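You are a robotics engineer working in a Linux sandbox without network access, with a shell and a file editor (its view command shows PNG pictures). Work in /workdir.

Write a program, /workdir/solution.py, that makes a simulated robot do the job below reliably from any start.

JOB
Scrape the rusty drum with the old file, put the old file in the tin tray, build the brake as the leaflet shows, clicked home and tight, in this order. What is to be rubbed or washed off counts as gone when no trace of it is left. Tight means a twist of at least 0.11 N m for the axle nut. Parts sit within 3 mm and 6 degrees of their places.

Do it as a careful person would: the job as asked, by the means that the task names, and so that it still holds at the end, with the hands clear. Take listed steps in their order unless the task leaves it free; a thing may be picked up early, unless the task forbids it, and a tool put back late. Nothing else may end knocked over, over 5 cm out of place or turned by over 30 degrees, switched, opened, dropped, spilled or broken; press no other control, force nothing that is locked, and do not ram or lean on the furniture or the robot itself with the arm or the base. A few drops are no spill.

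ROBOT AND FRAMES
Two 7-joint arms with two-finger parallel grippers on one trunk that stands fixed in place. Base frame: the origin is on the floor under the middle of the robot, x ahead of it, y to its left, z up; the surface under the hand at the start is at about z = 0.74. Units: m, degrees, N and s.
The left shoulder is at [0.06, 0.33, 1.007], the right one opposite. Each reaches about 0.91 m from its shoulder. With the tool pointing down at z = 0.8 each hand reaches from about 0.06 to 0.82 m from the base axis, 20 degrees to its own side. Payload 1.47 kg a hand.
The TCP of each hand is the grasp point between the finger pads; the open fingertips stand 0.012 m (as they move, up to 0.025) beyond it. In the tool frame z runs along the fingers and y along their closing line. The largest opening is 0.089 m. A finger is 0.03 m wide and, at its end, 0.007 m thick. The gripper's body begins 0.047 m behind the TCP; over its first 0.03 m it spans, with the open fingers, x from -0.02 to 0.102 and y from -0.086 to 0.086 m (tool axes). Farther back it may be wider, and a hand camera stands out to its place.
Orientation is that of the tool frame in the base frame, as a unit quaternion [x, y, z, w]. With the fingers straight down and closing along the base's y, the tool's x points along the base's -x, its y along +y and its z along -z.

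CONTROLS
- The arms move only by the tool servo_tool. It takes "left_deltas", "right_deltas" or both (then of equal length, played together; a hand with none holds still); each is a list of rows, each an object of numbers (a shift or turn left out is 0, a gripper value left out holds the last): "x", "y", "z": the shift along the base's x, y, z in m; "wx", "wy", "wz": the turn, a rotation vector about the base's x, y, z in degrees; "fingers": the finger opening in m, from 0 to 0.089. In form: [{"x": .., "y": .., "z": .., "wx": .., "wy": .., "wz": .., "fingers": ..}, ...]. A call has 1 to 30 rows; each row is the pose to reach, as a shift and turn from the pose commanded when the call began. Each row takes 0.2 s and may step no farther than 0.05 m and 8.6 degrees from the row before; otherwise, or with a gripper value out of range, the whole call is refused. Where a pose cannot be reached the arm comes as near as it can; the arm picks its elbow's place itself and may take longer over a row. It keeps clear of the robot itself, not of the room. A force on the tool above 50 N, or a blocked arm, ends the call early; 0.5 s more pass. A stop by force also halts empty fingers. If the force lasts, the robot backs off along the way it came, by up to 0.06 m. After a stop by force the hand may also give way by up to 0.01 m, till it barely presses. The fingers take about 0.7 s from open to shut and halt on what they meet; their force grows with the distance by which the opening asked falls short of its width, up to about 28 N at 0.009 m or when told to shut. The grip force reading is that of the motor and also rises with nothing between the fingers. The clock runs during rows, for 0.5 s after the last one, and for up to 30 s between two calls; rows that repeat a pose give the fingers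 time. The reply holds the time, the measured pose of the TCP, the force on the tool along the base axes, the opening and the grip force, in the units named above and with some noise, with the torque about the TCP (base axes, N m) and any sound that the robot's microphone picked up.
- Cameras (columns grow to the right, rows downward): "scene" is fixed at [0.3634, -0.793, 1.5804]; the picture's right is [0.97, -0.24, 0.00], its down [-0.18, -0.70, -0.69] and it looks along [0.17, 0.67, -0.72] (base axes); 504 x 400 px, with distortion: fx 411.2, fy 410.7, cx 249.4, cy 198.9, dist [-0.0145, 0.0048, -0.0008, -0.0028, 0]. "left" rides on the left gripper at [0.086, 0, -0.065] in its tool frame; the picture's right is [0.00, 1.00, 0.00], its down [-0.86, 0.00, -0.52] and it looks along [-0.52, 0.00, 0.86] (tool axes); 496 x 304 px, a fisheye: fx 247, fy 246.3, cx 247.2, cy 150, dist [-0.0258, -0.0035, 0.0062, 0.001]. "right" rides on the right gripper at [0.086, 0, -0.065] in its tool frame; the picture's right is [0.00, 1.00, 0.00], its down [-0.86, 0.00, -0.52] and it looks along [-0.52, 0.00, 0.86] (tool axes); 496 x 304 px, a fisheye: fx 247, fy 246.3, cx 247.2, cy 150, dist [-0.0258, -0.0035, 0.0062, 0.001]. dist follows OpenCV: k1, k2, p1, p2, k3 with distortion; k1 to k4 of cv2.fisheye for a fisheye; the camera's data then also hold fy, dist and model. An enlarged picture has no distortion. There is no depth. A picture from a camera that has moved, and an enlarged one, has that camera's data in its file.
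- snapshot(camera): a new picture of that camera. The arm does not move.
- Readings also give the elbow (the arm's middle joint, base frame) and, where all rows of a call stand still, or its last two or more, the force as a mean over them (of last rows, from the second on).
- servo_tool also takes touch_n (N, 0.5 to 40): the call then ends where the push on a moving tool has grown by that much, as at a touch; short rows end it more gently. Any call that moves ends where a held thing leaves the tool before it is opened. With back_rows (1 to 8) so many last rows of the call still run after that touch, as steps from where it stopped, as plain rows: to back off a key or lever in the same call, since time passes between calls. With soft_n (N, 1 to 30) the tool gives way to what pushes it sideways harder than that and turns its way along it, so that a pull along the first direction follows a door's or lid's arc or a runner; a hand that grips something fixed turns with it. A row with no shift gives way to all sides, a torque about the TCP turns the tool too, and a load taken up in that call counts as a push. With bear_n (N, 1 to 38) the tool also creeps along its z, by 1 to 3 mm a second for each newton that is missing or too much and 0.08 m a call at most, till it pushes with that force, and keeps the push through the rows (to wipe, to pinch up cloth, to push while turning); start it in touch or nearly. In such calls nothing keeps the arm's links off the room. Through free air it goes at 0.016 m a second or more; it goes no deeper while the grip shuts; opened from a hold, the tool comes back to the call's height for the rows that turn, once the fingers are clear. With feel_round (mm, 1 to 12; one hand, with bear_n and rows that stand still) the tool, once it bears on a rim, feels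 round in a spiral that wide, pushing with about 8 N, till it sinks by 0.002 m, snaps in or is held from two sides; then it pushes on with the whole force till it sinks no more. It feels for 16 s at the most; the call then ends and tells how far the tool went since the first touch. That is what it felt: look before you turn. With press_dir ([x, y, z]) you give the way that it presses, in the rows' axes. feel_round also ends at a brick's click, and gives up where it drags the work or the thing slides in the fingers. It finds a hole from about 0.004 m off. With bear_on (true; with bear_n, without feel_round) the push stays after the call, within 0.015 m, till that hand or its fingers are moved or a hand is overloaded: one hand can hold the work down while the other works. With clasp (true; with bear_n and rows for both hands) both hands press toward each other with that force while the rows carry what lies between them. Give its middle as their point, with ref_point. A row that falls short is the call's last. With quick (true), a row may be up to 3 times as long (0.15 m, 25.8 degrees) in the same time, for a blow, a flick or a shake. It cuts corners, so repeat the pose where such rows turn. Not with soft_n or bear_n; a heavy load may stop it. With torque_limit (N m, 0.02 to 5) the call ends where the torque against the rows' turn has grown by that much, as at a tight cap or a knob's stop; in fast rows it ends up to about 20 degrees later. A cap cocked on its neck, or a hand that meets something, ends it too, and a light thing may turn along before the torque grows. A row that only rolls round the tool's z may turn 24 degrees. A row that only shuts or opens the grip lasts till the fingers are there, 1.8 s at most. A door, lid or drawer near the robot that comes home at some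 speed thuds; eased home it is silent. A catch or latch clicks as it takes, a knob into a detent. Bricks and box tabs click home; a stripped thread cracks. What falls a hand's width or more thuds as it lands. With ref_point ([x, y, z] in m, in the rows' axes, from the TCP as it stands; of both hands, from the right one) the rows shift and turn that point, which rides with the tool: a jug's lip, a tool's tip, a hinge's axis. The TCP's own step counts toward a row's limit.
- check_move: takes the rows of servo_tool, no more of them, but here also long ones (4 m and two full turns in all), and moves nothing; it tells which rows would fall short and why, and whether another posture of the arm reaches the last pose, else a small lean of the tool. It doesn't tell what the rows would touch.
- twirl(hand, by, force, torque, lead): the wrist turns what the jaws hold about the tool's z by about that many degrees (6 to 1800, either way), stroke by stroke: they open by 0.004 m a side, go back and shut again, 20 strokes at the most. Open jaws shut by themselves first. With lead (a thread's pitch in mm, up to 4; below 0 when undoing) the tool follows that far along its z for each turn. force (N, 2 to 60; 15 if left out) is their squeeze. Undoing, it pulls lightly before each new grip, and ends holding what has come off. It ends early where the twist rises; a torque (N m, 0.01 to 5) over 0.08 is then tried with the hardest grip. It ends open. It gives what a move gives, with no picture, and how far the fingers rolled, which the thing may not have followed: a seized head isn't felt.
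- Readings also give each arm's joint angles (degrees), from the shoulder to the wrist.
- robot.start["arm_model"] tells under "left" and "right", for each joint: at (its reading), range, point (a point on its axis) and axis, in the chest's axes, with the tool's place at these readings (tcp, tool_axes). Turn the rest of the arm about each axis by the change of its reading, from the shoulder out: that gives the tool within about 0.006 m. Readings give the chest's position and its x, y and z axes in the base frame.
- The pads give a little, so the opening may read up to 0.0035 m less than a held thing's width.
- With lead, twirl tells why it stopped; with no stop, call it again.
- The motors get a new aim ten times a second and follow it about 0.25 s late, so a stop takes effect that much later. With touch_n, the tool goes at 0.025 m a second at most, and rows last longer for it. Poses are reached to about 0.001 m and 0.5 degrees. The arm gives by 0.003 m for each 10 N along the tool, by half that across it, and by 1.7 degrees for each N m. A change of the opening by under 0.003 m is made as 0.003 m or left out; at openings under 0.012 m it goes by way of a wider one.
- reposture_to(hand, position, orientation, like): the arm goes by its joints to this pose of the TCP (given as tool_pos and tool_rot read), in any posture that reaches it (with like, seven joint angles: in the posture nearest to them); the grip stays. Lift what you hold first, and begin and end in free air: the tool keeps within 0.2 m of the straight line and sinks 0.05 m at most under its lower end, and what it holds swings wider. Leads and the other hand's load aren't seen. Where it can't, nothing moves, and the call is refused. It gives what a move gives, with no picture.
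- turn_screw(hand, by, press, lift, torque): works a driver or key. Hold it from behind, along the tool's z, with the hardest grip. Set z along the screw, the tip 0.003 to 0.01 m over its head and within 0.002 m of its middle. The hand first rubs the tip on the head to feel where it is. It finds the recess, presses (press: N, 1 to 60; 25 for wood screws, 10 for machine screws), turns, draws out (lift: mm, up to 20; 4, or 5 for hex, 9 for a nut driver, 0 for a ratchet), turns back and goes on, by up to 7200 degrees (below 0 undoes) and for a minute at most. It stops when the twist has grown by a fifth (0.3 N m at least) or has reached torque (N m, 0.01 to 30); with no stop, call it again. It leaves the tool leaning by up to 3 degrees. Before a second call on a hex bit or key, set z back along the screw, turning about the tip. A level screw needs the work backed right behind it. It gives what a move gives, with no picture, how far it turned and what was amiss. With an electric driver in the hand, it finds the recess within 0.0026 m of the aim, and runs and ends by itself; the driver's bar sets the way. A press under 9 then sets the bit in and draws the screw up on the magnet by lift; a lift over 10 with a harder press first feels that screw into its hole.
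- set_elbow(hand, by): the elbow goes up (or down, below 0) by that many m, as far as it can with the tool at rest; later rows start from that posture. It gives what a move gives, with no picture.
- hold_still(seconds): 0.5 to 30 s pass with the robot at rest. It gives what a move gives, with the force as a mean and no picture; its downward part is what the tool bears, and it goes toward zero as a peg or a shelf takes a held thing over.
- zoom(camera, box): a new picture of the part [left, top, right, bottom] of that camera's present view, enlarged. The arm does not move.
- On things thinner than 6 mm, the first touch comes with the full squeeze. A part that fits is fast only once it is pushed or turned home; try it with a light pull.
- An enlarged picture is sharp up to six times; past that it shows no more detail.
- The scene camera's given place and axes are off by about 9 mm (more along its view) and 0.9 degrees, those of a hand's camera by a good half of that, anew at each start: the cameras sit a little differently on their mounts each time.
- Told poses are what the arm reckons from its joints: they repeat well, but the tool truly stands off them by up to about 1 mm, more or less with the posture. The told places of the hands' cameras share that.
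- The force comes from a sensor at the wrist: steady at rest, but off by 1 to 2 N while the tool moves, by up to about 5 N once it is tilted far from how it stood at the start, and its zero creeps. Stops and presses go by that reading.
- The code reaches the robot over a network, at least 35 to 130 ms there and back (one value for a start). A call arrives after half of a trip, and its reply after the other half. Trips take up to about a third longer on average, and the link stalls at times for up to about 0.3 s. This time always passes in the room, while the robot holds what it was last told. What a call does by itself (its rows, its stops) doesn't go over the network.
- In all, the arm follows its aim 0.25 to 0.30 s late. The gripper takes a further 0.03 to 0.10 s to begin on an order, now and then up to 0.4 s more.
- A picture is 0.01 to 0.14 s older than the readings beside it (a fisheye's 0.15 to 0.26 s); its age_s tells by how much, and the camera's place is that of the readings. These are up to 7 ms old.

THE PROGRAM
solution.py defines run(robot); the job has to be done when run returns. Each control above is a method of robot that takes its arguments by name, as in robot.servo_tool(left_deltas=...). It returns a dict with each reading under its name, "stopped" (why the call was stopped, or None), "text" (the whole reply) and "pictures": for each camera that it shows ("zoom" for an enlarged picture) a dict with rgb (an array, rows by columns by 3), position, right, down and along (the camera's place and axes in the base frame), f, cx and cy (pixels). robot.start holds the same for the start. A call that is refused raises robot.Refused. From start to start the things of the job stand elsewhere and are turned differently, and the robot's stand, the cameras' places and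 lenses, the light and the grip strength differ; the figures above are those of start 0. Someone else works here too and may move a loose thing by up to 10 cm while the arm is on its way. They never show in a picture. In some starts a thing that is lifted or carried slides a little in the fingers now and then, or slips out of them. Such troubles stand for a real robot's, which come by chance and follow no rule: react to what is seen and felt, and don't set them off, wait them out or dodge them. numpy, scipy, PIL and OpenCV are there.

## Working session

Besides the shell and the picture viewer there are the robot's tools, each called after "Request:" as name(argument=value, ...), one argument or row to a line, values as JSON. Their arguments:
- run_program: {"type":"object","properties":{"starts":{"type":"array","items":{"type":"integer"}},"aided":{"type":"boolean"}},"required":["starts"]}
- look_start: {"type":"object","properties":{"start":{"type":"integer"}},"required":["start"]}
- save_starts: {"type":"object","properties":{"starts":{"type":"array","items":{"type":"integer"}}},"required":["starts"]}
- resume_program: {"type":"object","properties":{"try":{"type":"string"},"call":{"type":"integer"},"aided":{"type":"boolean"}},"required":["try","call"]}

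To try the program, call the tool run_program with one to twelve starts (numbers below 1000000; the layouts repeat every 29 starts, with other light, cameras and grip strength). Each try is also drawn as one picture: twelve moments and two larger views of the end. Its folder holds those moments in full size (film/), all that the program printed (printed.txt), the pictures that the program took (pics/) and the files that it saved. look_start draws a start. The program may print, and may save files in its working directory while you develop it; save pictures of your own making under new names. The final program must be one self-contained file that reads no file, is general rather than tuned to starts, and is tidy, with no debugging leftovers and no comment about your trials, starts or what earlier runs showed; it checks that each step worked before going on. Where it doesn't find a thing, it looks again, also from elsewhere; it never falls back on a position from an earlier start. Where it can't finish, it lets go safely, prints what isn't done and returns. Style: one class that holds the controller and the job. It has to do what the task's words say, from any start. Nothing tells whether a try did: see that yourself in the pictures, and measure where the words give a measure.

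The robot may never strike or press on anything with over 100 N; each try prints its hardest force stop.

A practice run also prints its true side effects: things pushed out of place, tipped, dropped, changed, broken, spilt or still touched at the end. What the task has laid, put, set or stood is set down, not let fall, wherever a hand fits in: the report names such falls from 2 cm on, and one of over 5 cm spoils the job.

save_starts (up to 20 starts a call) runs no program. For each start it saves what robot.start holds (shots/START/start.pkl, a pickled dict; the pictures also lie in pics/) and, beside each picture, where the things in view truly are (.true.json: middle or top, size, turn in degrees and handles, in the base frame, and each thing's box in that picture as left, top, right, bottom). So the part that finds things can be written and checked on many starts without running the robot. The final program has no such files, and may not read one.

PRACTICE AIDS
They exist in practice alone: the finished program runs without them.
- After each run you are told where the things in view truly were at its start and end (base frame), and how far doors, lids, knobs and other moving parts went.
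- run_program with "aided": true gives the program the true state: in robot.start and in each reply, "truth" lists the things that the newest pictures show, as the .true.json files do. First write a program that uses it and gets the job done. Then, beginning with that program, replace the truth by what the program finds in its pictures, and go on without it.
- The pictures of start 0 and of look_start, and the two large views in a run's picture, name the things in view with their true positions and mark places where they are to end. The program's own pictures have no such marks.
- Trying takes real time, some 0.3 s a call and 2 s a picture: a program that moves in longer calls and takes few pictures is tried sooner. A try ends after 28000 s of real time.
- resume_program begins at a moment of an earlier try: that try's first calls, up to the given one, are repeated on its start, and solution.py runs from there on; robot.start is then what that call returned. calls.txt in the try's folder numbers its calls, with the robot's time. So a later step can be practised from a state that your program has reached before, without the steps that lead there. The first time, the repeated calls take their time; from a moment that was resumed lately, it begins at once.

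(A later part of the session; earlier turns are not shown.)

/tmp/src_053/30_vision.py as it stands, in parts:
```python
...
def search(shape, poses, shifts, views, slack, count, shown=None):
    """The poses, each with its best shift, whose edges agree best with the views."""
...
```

View /workdir/view/a.png

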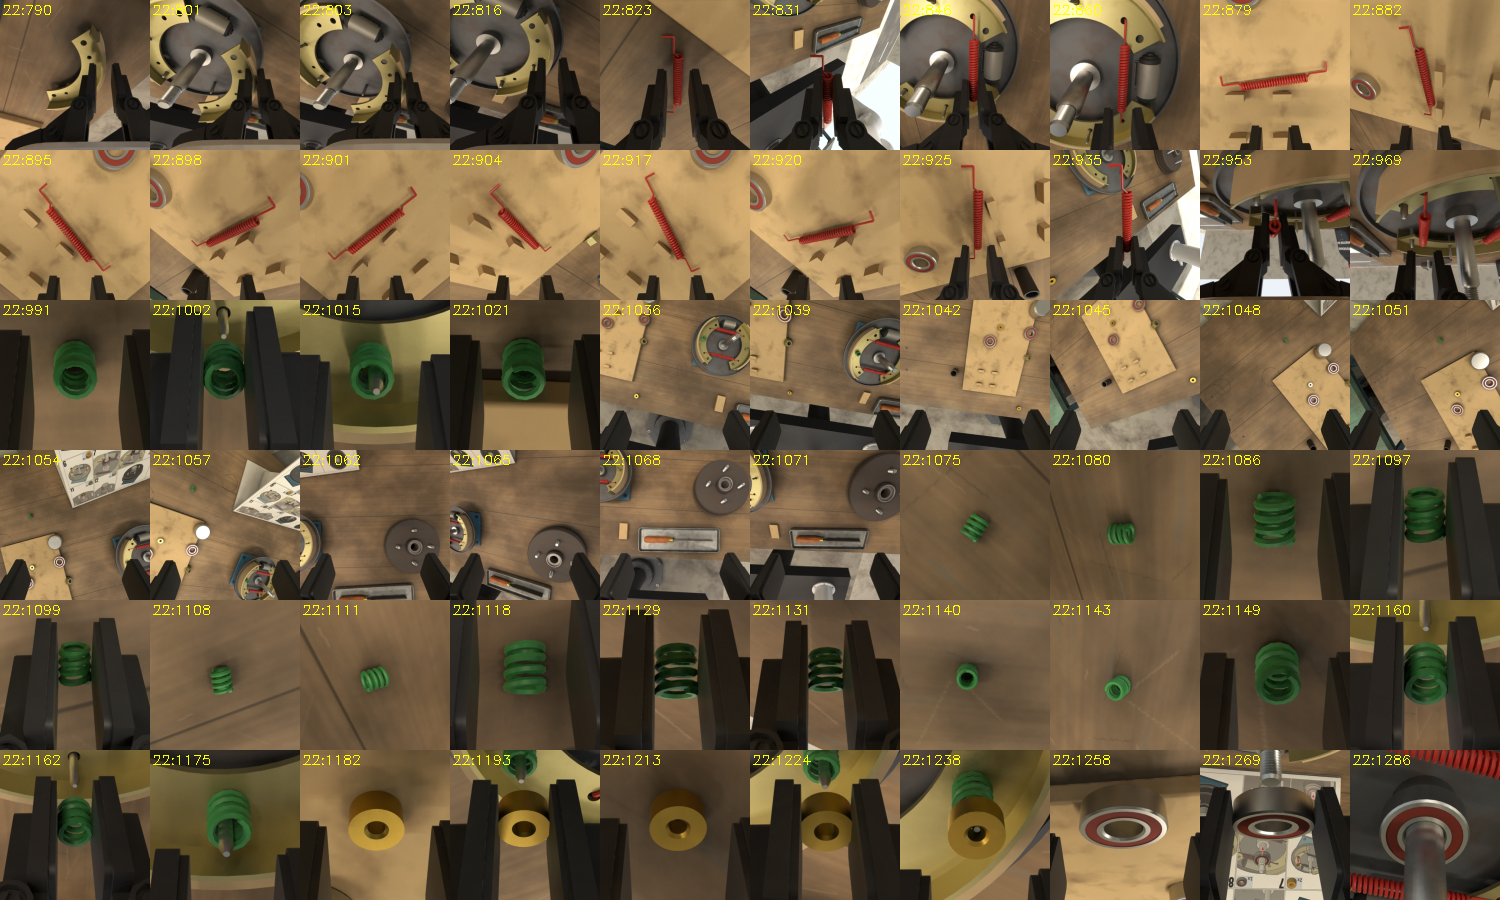

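Request:
run_program(
  starts=[28,146,149,150,151,153,154,156],
)

```text
start 28: the program ran to its end; ended at 2617 s after 1433 calls; force stops 1, the hardest at 58 N; side effects: none; picture: runs/055_start28/film.png
truly, at the start (base frame, m): old file middle [0.464, -0.023, 0.752], turned -117.0 degrees; rusty drum middle [0.676, -0.287, 0.776], turned -5.0 degrees; tray top [0.43, -0.349, 0.744], turned -88.0 degrees; new brake shoe middle [0.502, 0.146, 0.755], turned 90.0 degrees; hold-down spring middle [0.578, 0.491, 0.747], turned 179.0 degrees; wheel bearing middle [0.457, 0.456, 0.758], turned -160.0 degrees; new brake shoe middle [0.694, 0.159, 0.755], turned 86.0 degrees; hold-down spring middle [0.614, 0.339, 0.759], turned 74.0 degrees; wheel bearing middle [0.56, 0.227, 0.746], turned 146.0 degrees; bearing spacer middle [0.381, 0.272, 0.752], turned 90.0 degrees; wheel cylinder middle [0.794, 0.481, 0.751], turned 52.0 degrees; return spring middle [0.369, 0.155, 0.745], turned -94.0 degrees; spring retainer middle [0.862, 0.469, 0.744], turned -167.0 degrees; return spring middle [0.677, 0.241, 0.745], turned -16.0 degrees; spring retainer middle [0.727, 0.312, 0.756], turned 138.0 degrees; axle nut middle [0.79, -0.017, 0.746], turned 157.0 degrees
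truly, at the end (base frame, m): old file middle [0.43, -0.346, 0.756], turned -88.0 degrees; rusty drum middle [0.613, -0.01, 0.839], turned 42.0 degrees; tray top [0.43, -0.349, 0.744], turned -88.0 degrees; new brake shoe middle [0.613, 0.047, 0.815], turned 90.0 degrees; wheel bearing middle [0.613, -0.01, 0.87], turned 104.0 degrees; new brake shoe middle [0.613, -0.068, 0.815], turned -90.0 degrees; wheel bearing middle [0.613, -0.01, 0.818], turned 11.0 degrees; bearing spacer middle [0.613, -0.01, 0.844], turned 12.0 degrees; wheel cylinder middle [0.679, -0.01, 0.814], turned 90.0 degrees; return spring middle [0.653, -0.01, 0.817], turned 90.0 degrees; return spring middle [0.573, -0.01, 0.817], turned 90.0 degrees; axle nut middle [0.613, -0.01, 0.882], turned -149.0 degrees; grease cap middle [0.613, -0.01, 0.882], turned -159.0 degrees; tin tray middle [0.43, -0.349, 0.75], turned -88.0 degrees
Looking again: the file is not where it was
Looking again: the hand was stopped on its way
Done.

start 146: the program ran to its end; ended at 2349 s after 1329 calls; force stops 0; side effects: none; picture: runs/055_start146/film.png
truly, at the start (base frame, m): old file middle [0.397, 0.049, 0.752], turned -84.0 degrees; rusty drum middle [0.701, -0.163, 0.776], turned 14.0 degrees; tray top [0.458, -0.284, 0.744], turned -110.0 degrees; new brake shoe middle [0.519, 0.182, 0.755], turned 82.0 degrees; hold-down spring middle [0.41, 0.524, 0.747], turned 24.0 degrees; wheel bearing middle [0.837, 0.437, 0.746], turned 131.0 degrees; new brake shoe middle [0.753, 0.195, 0.755], turned 2.0 degrees; wheel bearing middle [0.573, 0.438, 0.758], turned -156.0 degrees; bearing spacer middle [0.724, 0.412, 0.772], turned 139.0 degrees; wheel cylinder middle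 [0.687, 0.3, 0.753], turned 21.0 degrees; return spring middle [0.546, 0.382, 0.757], turned 180.0 degrees; spring retainer middle [0.459, 0.39, 0.756], turned 99.0 degrees; return spring middle [0.37, 0.352, 0.745], turned -32.0 degrees; spring retainer middle [0.359, 0.453, 0.744], turned 177.0 degrees; axle nut middle [0.813, 0.32, 0.746], turned -47.0 degrees; grease cap middle [0.643, 0.588, 0.758], turned -93.0 degrees
truly, at the end (base frame, m): old file middle [0.456, -0.288, 0.756], turned 70.0 degrees; rusty drum middle [0.613, 0.04, 0.839], turned -47.0 degrees; tray top [0.458, -0.284, 0.744], turned -110.0 degrees; new brake shoe middle [0.613, 0.097, 0.815], turned 90.0 degrees; wheel bearing middle [0.613, 0.04, 0.87], turned 75.0 degrees; new brake shoe middle [0.613, -0.018, 0.815], turned -91.0 degrees; wheel bearing middle [0.613, 0.04, 0.818], turned 32.0 degrees; bearing spacer middle [0.613, 0.04, 0.844], turned 92.0 degrees; wheel cylinder middle [0.679, 0.04, 0.814], turned 90.0 degrees; return spring middle [0.573, 0.04, 0.817], turned -90.0 degrees; spring retainer middle [0.613, 0.109, 0.835], turned -8.0 degrees; return spring middle [0.653, 0.04, 0.817], turned 90.0 degrees; spring retainer middle [0.613, -0.029, 0.835], turned 129.0 degrees; grease cap middle [0.613, 0.04, 0.882], turned -152.0 degrees; tin tray middle [0.458, -0.284, 0.75], turned -110.0 degrees
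Done.

start 149: the program ran to its end; ended at 2486 s after 1331 calls; force stops 0; side effects: none; picture: runs/055_start149/film.png
truly, at the start (base frame, m): old file middle [0.299, -0.056, 0.752], turned -86.0 degrees; rusty drum middle [0.566, -0.349, 0.776], turned -39.0 degrees; tray top [0.338, -0.362, 0.744], turned -97.0 degrees; new brake shoe middle [0.449, 0.078, 0.755], turned 111.0 degrees; hold-down spring middle [0.248, 0.203, 0.747], turned 60.0 degrees; wheel bearing middle [0.588, 0.478, 0.746], turned 87.0 degrees; new brake shoe middle [0.627, 0.101, 0.755], turned -84.0 degrees; wheel bearing middle [0.503, 0.503, 0.746], turned 147.0 degrees; bearing spacer middle [0.713, 0.353, 0.76], turned 148.0 degrees; wheel cylinder middle [0.696, 0.241, 0.751], turned -87.0 degrees; return spring middle [0.458, 0.334, 0.757], turned 172.0 degrees; spring retainer middle [0.36, 0.279, 0.756], turned -34.0 degrees; return spring middle [0.277, 0.366, 0.751], turned -18.0 degrees; spring retainer middle [0.335, 0.507, 0.744], turned -49.0 degrees; axle nut middle [0.307, 0.129, 0.746], turned -93.0 degrees; grease cap middle [0.582, 0.245, 0.77], turned 72.0 degrees
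truly, at the end (base frame, m): old file middle [0.339, -0.361, 0.756], turned 84.0 degrees; rusty drum middle [0.513, -0.06, 0.839], turned 44.0 degrees; tray top [0.338, -0.362, 0.744], turned -97.0 degrees; new brake shoe middle [0.513, -0.003, 0.815], turned 90.0 degrees; hold-down spring middle [0.513, 0.009, 0.823], turned 83.0 degrees; wheel bearing middle [0.513, -0.061, 0.87], turned 29.0 degrees; new brake shoe middle [0.514, -0.118, 0.815], turned -90.0 degrees; wheel bearing middle [0.513, -0.06, 0.818], turned 158.0 degrees; bearing spacer middle [0.513, -0.06, 0.844], turned 93.0 degrees; wheel cylinder middle [0.579, -0.06, 0.814], turned -90.0 degrees; return spring middle [0.553, -0.06, 0.817], turned -90.0 degrees; spring retainer middle [0.513, 0.009, 0.835], turned -61.0 degrees; return spring middle [0.473, -0.06, 0.817], turned 90.0 degrees; spring retainer middle [0.513, -0.129, 0.835], turned -128.0 degrees; axle nut middle [0.513, -0.06, 0.882], turned -88.0 degrees; grease cap middle [0.513, -0.06, 0.882], turned 38.0 degrees
Looking again: the shoe is not where it was
Done.

start 150: the program ran to its end; ended at 2681 s after 1362 calls; force stops 1, the hardest at 50 N; side effects: none; picture: runs/055_start150/film.png
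truly, at the start (base frame, m): old file middle [0.412, -0.131, 0.752], turned -81.0 degrees; rusty drum middle [0.644, -0.377, 0.776], turned -20.0 degrees; tray top [0.411, -0.459, 0.744], turned -97.0 degrees; new brake shoe middle [0.402, 0.119, 0.755], turned -146.0 degrees; hold-down spring middle [0.785, 0.366, 0.747], turned 120.0 degrees; wheel bearing middle [0.642, 0.478, 0.746], turned 153.0 degrees; new brake shoe middle [0.755, 0.016, 0.755], turned -154.0 degrees; hold-down spring middle [0.575, 0.407, 0.747], turned 118.0 degrees; wheel bearing middle [0.637, 0.336, 0.758], turned 167.0 degrees; bearing spacer middle [0.424, 0.279, 0.772], turned -117.0 degrees; wheel cylinder middle [0.603, 0.252, 0.763], turned -58.0 degrees; return spring middle [0.704, 0.205, 0.757], turned 13.0 degrees; spring retainer middle [0.368, 0.263, 0.744], turned -23.0 degrees; return spring middle [0.75, 0.278, 0.757], turned 179.0 degrees; spring retainer middle [0.48, 0.276, 0.756], turned -111.0 degrees; axle nut middle [0.695, 0.353, 0.758], turned 180.0 degrees
truly, at the end (base frame, m): 
Looking again: a thing slipped out of the fingers
Looking again: a thing slipped out of the fingers
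Looking again: the coil is not where it was
Looking again: the coil cannot be reached
Looking again: there is no free way for the right hand
Looking again: there is no free way for the right hand
Looking again: the coil cannot be reached
Looking again: the coil cannot be reached
Looking again: the coil cannot be reached
Looking again: the coil cannot be reached
Looking again: the coil cannot be reached
Looking again: the coil cannot be reached
Stopped, because it went wrong too often
Not done: fitting the coil, fitting the retainer, fitting the retainer, fitting the bearing, fitting the spacer, fitting the drum, fitting the bearing, fitting the nut, fitting the cap

start 151: the program ran to its end; ended at 3004 s after 1698 calls; force stops 0; side effects: none; picture: runs/055_start151/film.png
truly, at the start (base frame, m): old file middle [0.284, 0.041, 0.752], turned -104.0 degrees; rusty drum middle [0.553, -0.202, 0.776], turned 130.0 degrees; tray top [0.334, -0.31, 0.744], turned -86.0 degrees; new brake shoe middle [0.398, 0.224, 0.755], turned 95.0 degrees; wheel bearing middle [0.494, 0.485, 0.758], turned 73.0 degrees; new brake shoe middle [0.669, 0.275, 0.755], turned 158.0 degrees; hold-down spring middle [0.406, 0.133, 0.747], turned 161.0 degrees; wheel bearing middle [0.556, 0.418, 0.758], turned -98.0 degrees; bearing spacer middle [0.503, 0.384, 0.772], turned 83.0 degrees; wheel cylinder middle [0.726, 0.482, 0.751], turned -45.0 degrees; return spring middle [0.322, 0.322, 0.757], turned -154.0 degrees; spring retainer middle [0.312, 0.422, 0.747], turned -68.0 degrees; return spring middle [0.534, 0.256, 0.745], turned 81.0 degrees; spring retainer middle [0.471, 0.298, 0.744], turned 19.0 degrees; axle nut middle [0.374, 0.491, 0.758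], turned -122.0 degrees; grease cap middle [0.561, 0.572, 0.758], turned 30.0 degrees
truly, at the end (base frame, m): old file middle [0.334, -0.304, 0.756], turned -85.0 degrees; rusty drum middle [0.513, 0.039, 0.839], turned -135.0 degrees; tray top [0.334, -0.31, 0.744], turned -86.0 degrees; new brake shoe middle [0.513, 0.098, 0.815], turned 90.0 degrees; wheel bearing middle [0.513, 0.04, 0.818], turned 32.0 degrees; new brake shoe middle [0.513, -0.017, 0.815], turned -90.0 degrees; wheel bearing middle [0.513, 0.04, 0.87], turned -138.0 degrees; bearing spacer middle [0.513, 0.04, 0.844], turned 45.0 degrees; wheel cylinder middle [0.579, 0.04, 0.814], turned -90.0 degrees; return spring middle [0.473, 0.04, 0.817], turned -90.0 degrees; spring retainer middle [0.513, -0.029, 0.835], turned 51.0 degrees; return spring middle [0.553, 0.04, 0.817], turned 90.0 degrees; axle nut middle [0.513, 0.04, 0.882], turned 150.0 degrees; grease cap middle [0.513, 0.04, 0.882], turned -58.0 degrees; tin tray middle [0.334, -0.31, 0.75], turned -86.0 degrees
Looking again: the spring does not go in
Looking again: the spring is not where it was
Done.

start 153: the program ran to its end; ended at 2564 s after 1424 calls; force stops 0; side effects: none; picture: runs/055_start153/film.png
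truly, at the start (base frame, m): old file middle [0.452, 0.112, 0.753], turned 95.0 degrees; rusty drum middle [0.597, -0.321, 0.776], turned 99.0 degrees; tray top [0.409, -0.368, 0.744], turned -93.0 degrees; new brake shoe middle [0.575, 0.124, 0.755], turned 37.0 degrees; hold-down spring middle [0.528, 0.305, 0.759], turned 91.0 degrees; wheel bearing middle [0.729, 0.375, 0.758], turned -112.0 degrees; new brake shoe middle [0.747, 0.155, 0.755], turned 62.0 degrees; hold-down spring middle [0.355, 0.315, 0.747], turned -97.0 degrees; wheel bearing middle [0.727, 0.032, 0.746], turned -45.0 degrees; bearing spacer middle [0.499, 0.45, 0.76], turned 4.0 degrees; wheel cylinder middle [0.642, 0.308, 0.763], turned -48.0 degrees; return spring middle [0.458, 0.345, 0.764], turned -90.0 degrees; spring retainer middle [0.383, 0.373, 0.744], turned 55.0 degrees; return spring middle [0.807, 0.311, 0.745], turned 77.0 degrees; spring retainer middle [0.693, 0.481, 0.744], turned 101.0 degrees; axle nut middle [0.381, 0.262, 0.746], turned -133.0 degrees
truly, at the end (base frame, m): old file middle [0.41, -0.363, 0.756], turned -93.0 degrees; rusty drum middle [0.613, -0.061, 0.839], turned -141.0 degrees; tray top [0.409, -0.368, 0.744], turned -93.0 degrees; new brake shoe middle [0.613, -0.003, 0.815], turned 90.0 degrees; wheel bearing middle [0.613, -0.06, 0.818], turned -177.0 degrees; new brake shoe middle [0.613, -0.117, 0.815], turned -90.0 degrees; wheel bearing middle [0.613, -0.06, 0.87], turned -15.0 degrees; bearing spacer middle [0.613, -0.06, 0.844], turned 48.0 degrees; wheel cylinder middle [0.679, -0.06, 0.814], turned -90.0 degrees; return spring middle [0.653, -0.06, 0.817], turned 90.0 degrees; spring retainer middle [0.613, -0.129, 0.835],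 turned 96.0 degrees; return spring middle [0.573, -0.06, 0.817], turned 90.0 degrees; axle nut middle [0.613, -0.06, 0.882], turned 152.0 degrees; grease cap middle [0.613, -0.06, 0.882], turned 30.0 degrees; tin tray middle [0.409, -0.368, 0.75], turned -93.0 degrees
Looking again: a thing slipped out of the fingers
Looking again: the coil is not where it was
Done.

start 154: the program ran to its end; ended at 2345 s after 1350 calls; force stops 0; side effects: none; picture: runs/055_start154/film.png
truly, at the start (base frame, m): old file middle [0.447, 0.072, 0.752], turned -98.0 degrees; rusty drum middle [0.742, -0.138, 0.776], turned -73.0 degrees; tray top [0.464, -0.232, 0.744], turned -81.0 degrees; new brake shoe middle [0.558, 0.256, 0.755], turned 153.0 degrees; wheel bearing middle [0.431, 0.456, 0.746], turned 96.0 degrees; new brake shoe middle [0.835, 0.215, 0.755], turned -3.0 degrees; wheel bearing middle [0.436, 0.384, 0.746], turned 74.0 degrees; bearing spacer middle [0.673, 0.265, 0.76], turned -101.0 degrees; wheel cylinder middle [0.633, 0.552, 0.763], turned -86.0 degrees; return spring middle [0.443, 0.559, 0.745], turned -79.0 degrees; spring retainer middle [0.589, 0.346, 0.744], turned -64.0 degrees; return spring middle [0.75, 0.38, 0.757], turned -100.0 degrees; spring retainer middle [0.678, 0.501, 0.756], turned 110.0 degrees; axle nut middle [0.656, 0.441, 0.758], turned 27.0 degrees; grease cap middle [0.836, 0.39, 0.764], turned 48.0 degrees
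truly, at the end (base frame, m): old file middle [0.465, -0.24, 0.755], turned 99.0 degrees; rusty drum middle [0.663, 0.09, 0.839], turned 46.0 degrees; tray top [0.464, -0.232, 0.744], turned -81.0 degrees; new brake shoe middle [0.663, 0.147, 0.815], turned 90.0 degrees; wheel bearing middle [0.663, 0.09, 0.87], turned 59.0 degrees; new brake shoe middle [0.663, 0.032, 0.815], turned -89.0 degrees; wheel bearing middle [0.663, 0.09, 0.818], turned -81.0 degrees; bearing spacer middle [0.663, 0.09, 0.844], turned -8.0 degrees; wheel cylinder middle [0.729, 0.09, 0.814], turned 90.0 degrees; return spring middle [0.623, 0.09, 0.817], turned -90.0 degrees; spring retainer middle [0.663, 0.021, 0.835], turned 82.0 degrees; return spring middle [0.703, 0.09, 0.817], turned -89.0 degrees; axle nut middle [0.663, 0.09, 0.882], turned 31.0 degrees; grease cap middle [0.663, 0.09, 0.882], turned 14.0 degrees; tin tray middle [0.464, -0.232, 0.75], turned -81.0 degrees
Looking again: a thing slipped out of the fingers
Looking again: a thing slipped out of the fingers
Done.

start 156: the program ran to its end; ended at 2455 s after 1391 calls; force stops 0; side effects: none; picture: runs/055_start156/film.png
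truly, at the start (base frame, m): old file middle [0.493, -0.003, 0.752], turned -81.0 degrees; rusty drum middle [0.664, -0.154, 0.776], turned -90.0 degrees; tray top [0.473, -0.306, 0.744], turned -88.0 degrees; new brake shoe middle [0.435, 0.22, 0.755], turned 88.0 degrees; wheel bearing middle [0.914, 0.345, 0.746], turned -43.0 degrees; new brake shoe middle [0.725, 0.206, 0.755], turned 50.0 degrees; wheel bearing middle [0.658, 0.598, 0.746], turned 18.0 degrees; bearing spacer middle [0.61, 0.216, 0.76], turned 92.0 degrees; wheel cylinder middle [0.373, 0.324, 0.751], turned 64.0 degrees; return spring middle [0.538, 0.414, 0.757], turned 29.0 degrees; return spring middle [0.391, 0.44, 0.745], turned 105.0 degrees; spring retainer middle [0.618, 0.418, 0.756], turned -135.0 degrees; axle nut middle [0.525, 0.493, 0.758], turned 176.0 degrees; grease cap middle [0.791, 0.322, 0.758], turned 87.0 degrees
truly, at the end (base frame, m): old file middle [0.474, -0.314, 0.756], turned 93.0 degrees; rusty drum middle [0.613, 0.039, 0.839], turned 130.0 degrees; tray top [0.473, -0.306, 0.744], turned -88.0 degrees; new brake shoe middle [0.613, 0.098, 0.815], turned 90.0 degrees; wheel bearing middle [0.613, 0.04, 0.87], turned -75.0 degrees; new brake shoe middle [0.614, -0.018, 0.815], turned -90.0 degrees; wheel bearing middle [0.613, 0.04, 0.818], turned -73.0 degrees; bearing spacer middle [0.613, 0.04, 0.844], turned 75.0 degrees; wheel cylinder middle [0.679, 0.04, 0.814], turned 90.0 degrees; return spring middle [0.653, 0.04, 0.817], turned 90.0 degrees; return spring middle [0.573, 0.04, 0.817], turned 91.0 degrees; axle nut middle [0.613, 0.04, 0.882], turned 151.0 degrees; grease cap middle [0.613, 0.04, 0.882], turned 75.0 degrees; tin tray middle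 [0.473, -0.306, 0.75], turned -88.0 degrees
Looking again: the drum is not where it was
Looking again: a thing slipped out of the fingers
Done.
```

```bash
cd /workdir && cp solution.py /tmp/solution_055.py && cp -r src /tmp/src_055 && awk '{printf "%s:%s:%s ", $1,$2,substr($4,1,4)}' runs/055_start28/calls.txt | cut -c1-6500; ls runs/055_start28/film runs/055_start150/film
```

```text
1:6.9:repo 2:9.1:repo 3:10.1:hold 4:10.2:zoom 5:13.3:repo 6:14.4:hold 7:14.5:zoom 8:17.8:repo 9:18.8:hold 10:18.9:zoom 11:23.9:repo 12:25.0:hold 13:25.1:zoom 14:37.5:repo 15:40.5:repo 16:41.5:hold 17:41.6:zoom 18:45.8:repo 19:46.9:hold 20:46.9:zoom 21:49.2:repo 22:50.3:hold 23:50.3:zoom 24:55.5:repo 25:56.5:hold 26:56.6:zoom 27:68.8:repo 28:70.8:repo 29:71.8:hold 30:71.9:zoom 31:73.2:repo 32:74.2:hold 33:74.3:zoom 34:77.5:repo 35:78.6:hold 36:78.6:zoom 37:81.0:repo 38:82.1:hold 39:82.1:zoom 40:84.2:repo 41:85.3:hold 42:85.4:zoom 43:86.9:repo 44:87.9:hold 45:88.0:zoom 46:90.1:repo 47:91.1:hold 48:91.2:zoom 49:93.2:repo 50:94.3:hold 51:94.3:zoom 52:97.0:repo 53:98.7:repo 54:99.8:hold 55:99.8:zoom 56:101.7:repo 57:102.7:hold 58:102.8:zoom 59:105.3:repo 60:106.4:hold 61:106.4:zoom 62:108.5:repo 63:109.6:hold 64:109.7:zoom 65:125.8:repo 66:128.8:repo 67:129.8:hold 68:129.9:zoom 69:132.1:repo 70:133.1:hold 71:133.2:zoom 72:140.8:repo 73:141.8:hold 74:141.9:zoom 75:145.5:repo 76:146.5:hold 77:146.6:zoom 78:153.6:repo 79:154.6:hold 80:154.7:zoom 81:159.0:repo 82:160.1:hold 83:160.1:zoom 84:166.2:repo 85:167.2:hold 86:167.3:zoom 87:171.0:repo 88:172.0:hold 89:172.1:zoom 90:180.5:repo 91:181.5:serv 92:182.5:hold 93:182.6:zoom 94:186.5:repo 95:187.5:hold 96:187.6:zoom 97:194.0:repo 98:195.1:hold 99:195.1:zoom 100:197.3:repo 101:198.3:hold 102:198.4:zoom 103:203.4:repo 104:204.5:hold 105:204.5:zoom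 106:206.8:repo 107:207.9:hold 108:207.9:zoom 109:211.9:repo 110:213.0:hold 111:213.0:zoom 112:214.7:repo 113:215.8:hold 114:215.8:zoom 115:220.7:repo 116:221.8:hold 117:221.8:zoom 118:223.3:repo 119:224.3:hold 120:224.4:zoom 121:232.8:repo 122:233.8:hold 123:233.9:zoom 124:237.2:repo 125:238.3:hold 126:238.3:zoom 127:241.4:repo 128:242.5:hold 129:242.6:zoom 130:244.7:repo 131:245.8:hold 132:245.8:zoom 133:248.7:repo 134:249.8:hold 135:249.9:zoom 136:251.8:repo 137:252.9:hold 138:252.9:zoom 139:256.3:repo 140:257.4:hold 141:257.4:zoom 142:260.7:repo 143:261.8:hold 144:261.8:zoom 145:268.7:repo 146:269.8:hold 147:269.8:zoom 148:273.1:repo 149:274.1:hold 150:274.1:zoom 151:276.8:serv 152:278.5:repo 153:279.8:serv 154:280.9:hold 155:280.9:zoom 156:283.4:repo 157:284.5:hold 158:284.5:zoom 159:290.0:repo 160:292.9:repo 161:293.9:hold 162:294.0:zoom 163:296.4:repo 164:297.4:hold 165:297.5:zoom 166:299.9:serv 167:302.5:repo 168:303.7:serv 169:304.7:hold 170:304.8:zoom 171:305.9:serv 172:306.9:serv 173:307.9:serv 174:310.1:serv 175:311.8:serv 176:313.0:serv 177:318.0:serv 178:319.1:serv 179:320.3:serv 180:321.5:serv 181:322.5:serv 182:323.9:serv 183:325.1:serv 184:326.3:repo 185:327.4:hold 186:327.4:zoom 187:328.9:repo 188:329.9:hold 189:330.0:zoom 190:332.6:serv 191:334.2:repo 192:335.4:serv 193:336.4:hold 194:336.5:zoom 195:337.6:serv 196:338.6:serv 197:339.6:serv 198:341.7:serv 199:343.2:serv 200:346.8:serv 201:348.0:serv 202:349.2:serv 203:350.4:serv 204:351.5:serv 205:352.9:serv 206:354.1:serv 207:355.3:repo 208:356.4:hold 209:356.4:zoom 210:357.7:repo 211:358.7:hold 212:358.8:zoom 213:370.5:repo 214:371.7:serv 215:374.1:repo 216:375.5:serv 217:376.5:hold 218:376.6:zoom 219:377.7:serv 220:378.7:serv 221:379.7:serv 222:381.4:serv 223:382.4:serv 224:384.2:serv 225:385.5:serv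 226:388.8:repo 227:389.9:hold 228:389.9:zoom 229:391.1:hold 230:391.1:zoom 231:392.2:serv 232:393.2:serv 233:394.2:serv 234:395.4:serv 235:397.6:repo 236:399.0:serv 237:400.0:serv 238:401.0:serv 239:403.4:serv 240:404.6:serv 241:405.6:serv 242:407.4:serv 243:409.7:repo 244:411.6:serv 245:414.8:repo 246:416.2:serv 247:417.3:hold 248:417.3:zoom 249:418.5:hold 250:418.6:zoom 251:419.7:hold 252:419.8:zoom 253:420.9:serv 254:421.9:serv 255:422.9:serv 256:425.8:serv 257:428.0:serv 258:434.2:serv 259:440.4:serv 260:446.8:serv 261:453.0:serv 262:459.4:serv 263:465.7:serv 264:472.1:serv 265:476.5:serv 266:477.7:serv 267:478.9:serv 268:480.1:serv 269:480.9:serv 270:482.6:serv 271:484.6:repo 272:485.6:hold 273:485.7:zoom 274:486.9:hold 275:486.9:zoom 276:488.1:hold 277:488.1:zoom 278:489.3:serv 279:490.3:serv 280:491.3:serv 281:494.1:serv 282:496.3:serv 283:502.5:serv 284:508.8:serv 285:515.1:serv 286:521.3:serv 287:527.7:serv 288:534.1:serv 289:540.2:serv 290:544.6:serv 291:545.8:serv 292:547.0:serv 293:548.2:serv 294:549.0:serv 295:550.8:serv 296:553.9:repo 297:555.0:hold 298:555.0:zoom 299:556.2:hold 300:556.3:zoom 301:557.4:serv 302:558.4:serv 303:559.4:serv 304:562.3:serv 305:564.5:serv 306:570.7:serv 307:576.9:serv 308:583.1:serv 309:589.3:serv 310:595.5:serv 311:601.6:serv 312:607.8:serv 313:612.0:serv 314:613.2:serv 315:614.4:serv 316:615.6:serv 317:616.3:serv 318:618.1:serv 319:620.3:repo 320:621.4:hold 321:621.4:zoom 322:622.6:hold 323:622.6:zoom 324:623.8:serv 325:624.8:serv 326:625.8:serv 327:628.8:serv 328:630.9:serv 329:637.1:serv 330:643.3:serv 331:649.5:serv 332:655.7:serv 333:661.9:serv 334:668.2:serv 335:674.4:serv 336:678.5:serv 337:679.7:serv 338:680.9:serv 339:682.1:serv 340:682.9:serv 341:684.7:serv 342:686.8:repo 343:687.8:hold 344:687.9:zoom 345:689.1:hold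 346:689.1:zoom 347:690.2:serv 348:691.2:serv 349:692.2:serv 350:695.2:serv 351:697.3:serv 352:703.5:serv 353:709.7:serv 354:716.1:serv 355:722.3:serv 356:728.7:serv 357:735.1:serv 358:741.3:serv 359:745.4:serv 360:746.7:serv 361:747.9:serv 362:749.0:serv 363:749.8:serv 364:751.6:serv 365:754.9:repo 366:756.0:hold 367:756.0:zoom 368:757.2:hold 369:757.2:zoom 370:758.4:serv 371:759.3:serv 372:760.3:serv 373:763.3:serv 374:765.5:serv 375:771.8:serv 376:778.2:serv 377:784.7:serv 378:790.9:serv 379:797.3:serv 380:803.7:serv 381:810.1:serv 382:814.3:serv 383:815.5:serv 384:816.7:serv 385:817.9:serv 386:818.8:serv 387:820.6:serv 388:821.9:repo 389:823.0:hold 390:823.0:zoom 391:825.3:repo 392:826.4:hold 393:826.4:zoom 394:828.1:repo 395:829.2:hold 396:829.2:zoom 397:833.6:repo 398:834.6:hold 399:834.7:zoom 400:835.8:hold 401:835.9:zoom 402:837.0:serv 403:838.0:serv 404:839.0:serv 405:842.0:serv 406:844.1:serv 407:850.4:serv 408:856.5:serv 409:862.9:serv 410:869.1:serv 411:875.5:serv 412:881.7:serv 413:887.9:serv 414:892.0:serv 415:893.2:serv 416:894.4:serv 417:895.6:serv 418:896.5:serv 419:898.3:serv 420:900.3:repo 421:901.4:hold 422:901.4:zoom 423:902.6:hold 424:902.6:zoom 425:903.9:serv 426:904.9:serv 427:905.9:serv 428:908.9:serv 429:911.0:serv 430:917.3:serv 431:923.4:serv 432:929.6:serv 433:935.8:serv 434:942.0:serv 435:948.2:serv 436:954.4:serv 437:958.5:serv 438:959.7:serv 439:960.9:serv 440:962.1:serv 441:962.9:serv 442:964.7:serv 443:966.0:repo 444:967.1:hold 445:9
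runs/055_start150/film:
00_0s.png
01_60s.png
02_135s.png
03_224s.png
04_358s.png
05_557s.png
06_916s.png
07_1135s.png
08_1397s.png
09_1729s.png
10_2171s.png
11_2681s.png

runs/055_start28/film:
00_0s.png
01_69s.png
02_133s.png
03_233s.png
04_371s.png
05_583s.png
06_896s.png
07_1109s.png
08_1367s.png
09_1696s.png
10_2098s.png
11_2617s.png
```

View /workdir/runs/055_start150/film.png

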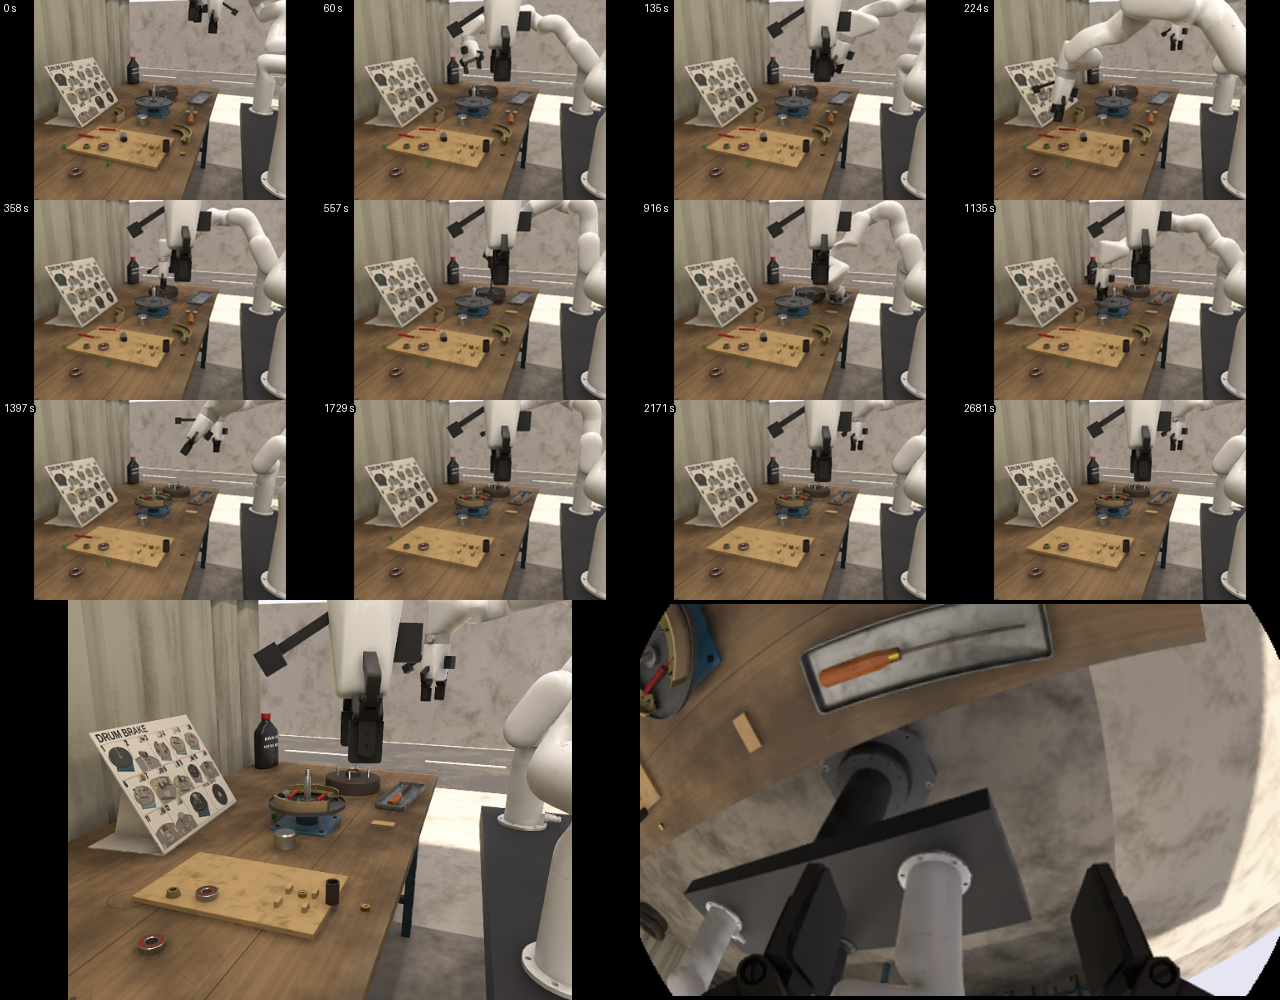

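```bash
cd /workdir && awk '$2>1480 && $2<1900 {printf "%s:%s:%s ", $1,$2,substr($4,1,4)}' runs/055_start150/calls.txt; cat > tools/span.py <<'E'
import sys,glob,re,cv2,numpy as np
run=sys.argv[1]; a,b=map(int,sys.argv[2].split(':')); size=int(sys.argv[3]); cols=int(sys.argv[4]); ims=[]
zs=[int(l.split()[0]) for l in open(f'runs/{run}/calls.txt') if 'zoom' in l]
ps=sorted(glob.glob(f'runs/{run}/pics/*_zoom.png'),key=lambda p:int(re.search(r'(\d+)_zoom',p)[1]))
for z,p in zip(zs,ps):
    if a<=z<=b:
        im=cv2.resize(cv2.imread(p),(size,size),interpolation=cv2.INTER_AREA); cv2.putText(im,f'{z}',(2,14),0,0.5,(0,255,255),1); ims.append(im)
while len(ims)%cols: ims.append(np.zeros_like(ims[0]))
cv2.imwrite('view/a.png',np.vstack([np.hstack(ims[i:i+cols]) for i in range(0,len(ims),cols)]))
E
python3 tools/span.py 055_start150 800:1040 180 9
```

```text
775:1480.3:serv 776:1481.6:serv 777:1483.7:serv 778:1484.9:serv 779:1487.4:repo 780:1488.6:hold 781:1488.7:zoom 782:1489.8:serv 783:1490.9:serv 784:1492.0:serv 785:1493.5:serv 786:1496.2:repo 787:1497.6:serv 788:1498.8:serv 789:1499.8:serv 790:1502.3:serv 791:1503.5:serv 792:1504.6:serv 793:1506.4:serv 794:1508.4:repo 795:1511.5:repo 796:1513.2:serv 797:1514.3:hold 798:1514.5:zoom 799:1515.7:hold 800:1515.8:zoom 801:1517.0:serv 802:1518.1:serv 803:1519.2:serv 804:1520.4:hold 805:1522.0:serv 806:1524.3:serv 807:1526.6:serv 808:1527.9:serv 809:1529.2:serv 810:1530.5:serv 811:1531.5:serv 812:1533.4:serv 813:1534.6:hold 814:1534.7:zoom 815:1536.7:serv 816:1538.0:serv 817:1540.7:repo 818:1542.3:serv 819:1543.4:serv 820:1544.5:serv 821:1545.6:serv 822:1547.0:serv 823:1549.3:serv 824:1551.6:serv 825:1553.9:serv 826:1555.2:serv 827:1556.5:serv 828:1557.8:serv 829:1558.8:serv 830:1563.3:serv 831:1565.3:repo 832:1566.8:serv 833:1568.8:repo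 834:1570.1:serv 835:1571.2:hold 836:1571.4:zoom 837:1572.5:serv 838:1573.6:serv 839:1574.7:serv 840:1576.3:serv 841:1577.6:serv 842:1579.4:serv 843:1581.1:serv 844:1583.2:repo 845:1584.8:hold 846:1585.9:serv 847:1587.0:serv 848:1588.5:serv 849:1590.3:repo 850:1591.4:hold 851:1591.6:zoom 852:1593.8:repo 853:1595.0:hold 854:1595.1:zoom 855:1596.6:repo 856:1597.8:hold 857:1597.9:zoom 858:1600.4:repo 859:1601.6:hold 860:1601.7:zoom 861:1604.0:repo 862:1605.2:hold 863:1605.3:zoom 864:1607.0:repo 865:1608.1:hold 866:1608.3:zoom 867:1610.4:repo 868:1611.7:hold 869:1611.8:zoom 870:1613.2:repo 871:1614.3:hold 872:1614.5:zoom 873:1617.4:repo 874:1618.9:serv 875:1620.7:repo 876:1621.9:hold 877:1622.0:zoom 878:1624.0:repo 879:1625.1:hold 880:1625.3:zoom 881:1627.9:repo 882:1629.1:hold 883:1629.2:zoom 884:1631.3:repo 885:1632.5:hold 886:1632.6:zoom 887:1641.5:repo 888:1642.7:hold 889:1642.8:zoom 890:1645.7:repo 891:1646.8:hold 892:1646.9:zoom 893:1671.3:repo 894:1673.4:serv 895:1676.1:repo 896:1677.4:serv 897:1678.5:hold 898:1678.7:zoom 899:1680.3:hold 900:1681.4:serv 901:1682.8:serv 902:1683.7:serv 903:1685.0:serv 904:1687.7:repo 905:1688.9:hold 906:1689.0:zoom 907:1690.4:repo 908:1691.6:hold 909:1691.7:zoom 910:1695.8:repo 911:1697.0:hold 912:1697.1:zoom 913:1698.8:repo 914:1700.0:hold 915:1700.1:zoom 916:1701.8:repo 917:1703.0:hold 918:1703.1:zoom 919:1704.8:repo 920:1705.9:hold 921:1706.1:zoom 922:1707.4:repo 923:1708.6:hold 924:1708.7:zoom 925:1710.9:repo 926:1712.0:hold 927:1712.2:zoom 928:1715.1:repo 929:1717.7:repo 930:1718.8:hold 931:1719.0:zoom 932:1721.8:repo 933:1722.9:hold 934:1723.0:zoom 935:1725.7:repo 936:1726.8:hold 937:1727.0:zoom 938:1729.1:repo 939:1730.2:hold 940:1730.3:zoom 941:1738.9:repo 942:1741.2:repo 943:1742.4:hold 944:1742.5:zoom 945:1744.9:repo 946:1746.0:hold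 947:1746.2:zoom 948:1768.3:serv 949:1769.5:serv 950:1771.0:repo 951:1772.3:serv 952:1773.4:hold 953:1773.6:zoom 954:1774.7:serv 955:1775.8:serv 956:1776.8:serv 957:1778.4:serv 958:1779.5:serv 959:1781.4:serv 960:1783.2:serv 961:1785.2:repo 962:1786.5:serv 963:1787.6:hold 964:1787.8:zoom 965:1789.0:hold 966:1789.2:zoom 967:1790.3:serv 968:1791.3:serv 969:1792.5:hold 970:1794.7:serv 971:1797.0:serv 972:1798.3:serv 973:1799.6:serv 974:1800.9:serv 975:1801.9:serv 976:1803.0:serv 977:1804.2:hold 978:1804.3:zoom 979:1823.7:serv 980:1826.6:repo 981:1829.3:repo 982:1830.4:hold 983:1830.5:zoom 984:1834.2:repo 985:1835.3:hold 986:1835.5:zoom 987:1865.3:hold 988:1867.2:serv 989:1868.1:serv 990:1871.0:repo 991:1872.5:serv 992:1875.5:repo 993:1876.6:hold 994:1876.8:zoom 995:1879.0:repo 996:1880.1:hold 997:1880.3:zoom 998:1883.6:repo 999:1884.7:hold 1000:1884.9:zoom 1001:1886.6:repo 1002:1887.7:hold 1003:1887.9:zoom 1004:1889.4:repo 1005:1890.5:hold 1006:1890.7:zoom 1007:1892.3:repo 1008:1893.5:hold 1009:1893.6:zoom 1010:1895.1:repo 1011:1896.3:hold 1012:1896.4:zoom 1013:1897.8:repo 1014:1899.0:hold 1015:1899.1:zoom 
```

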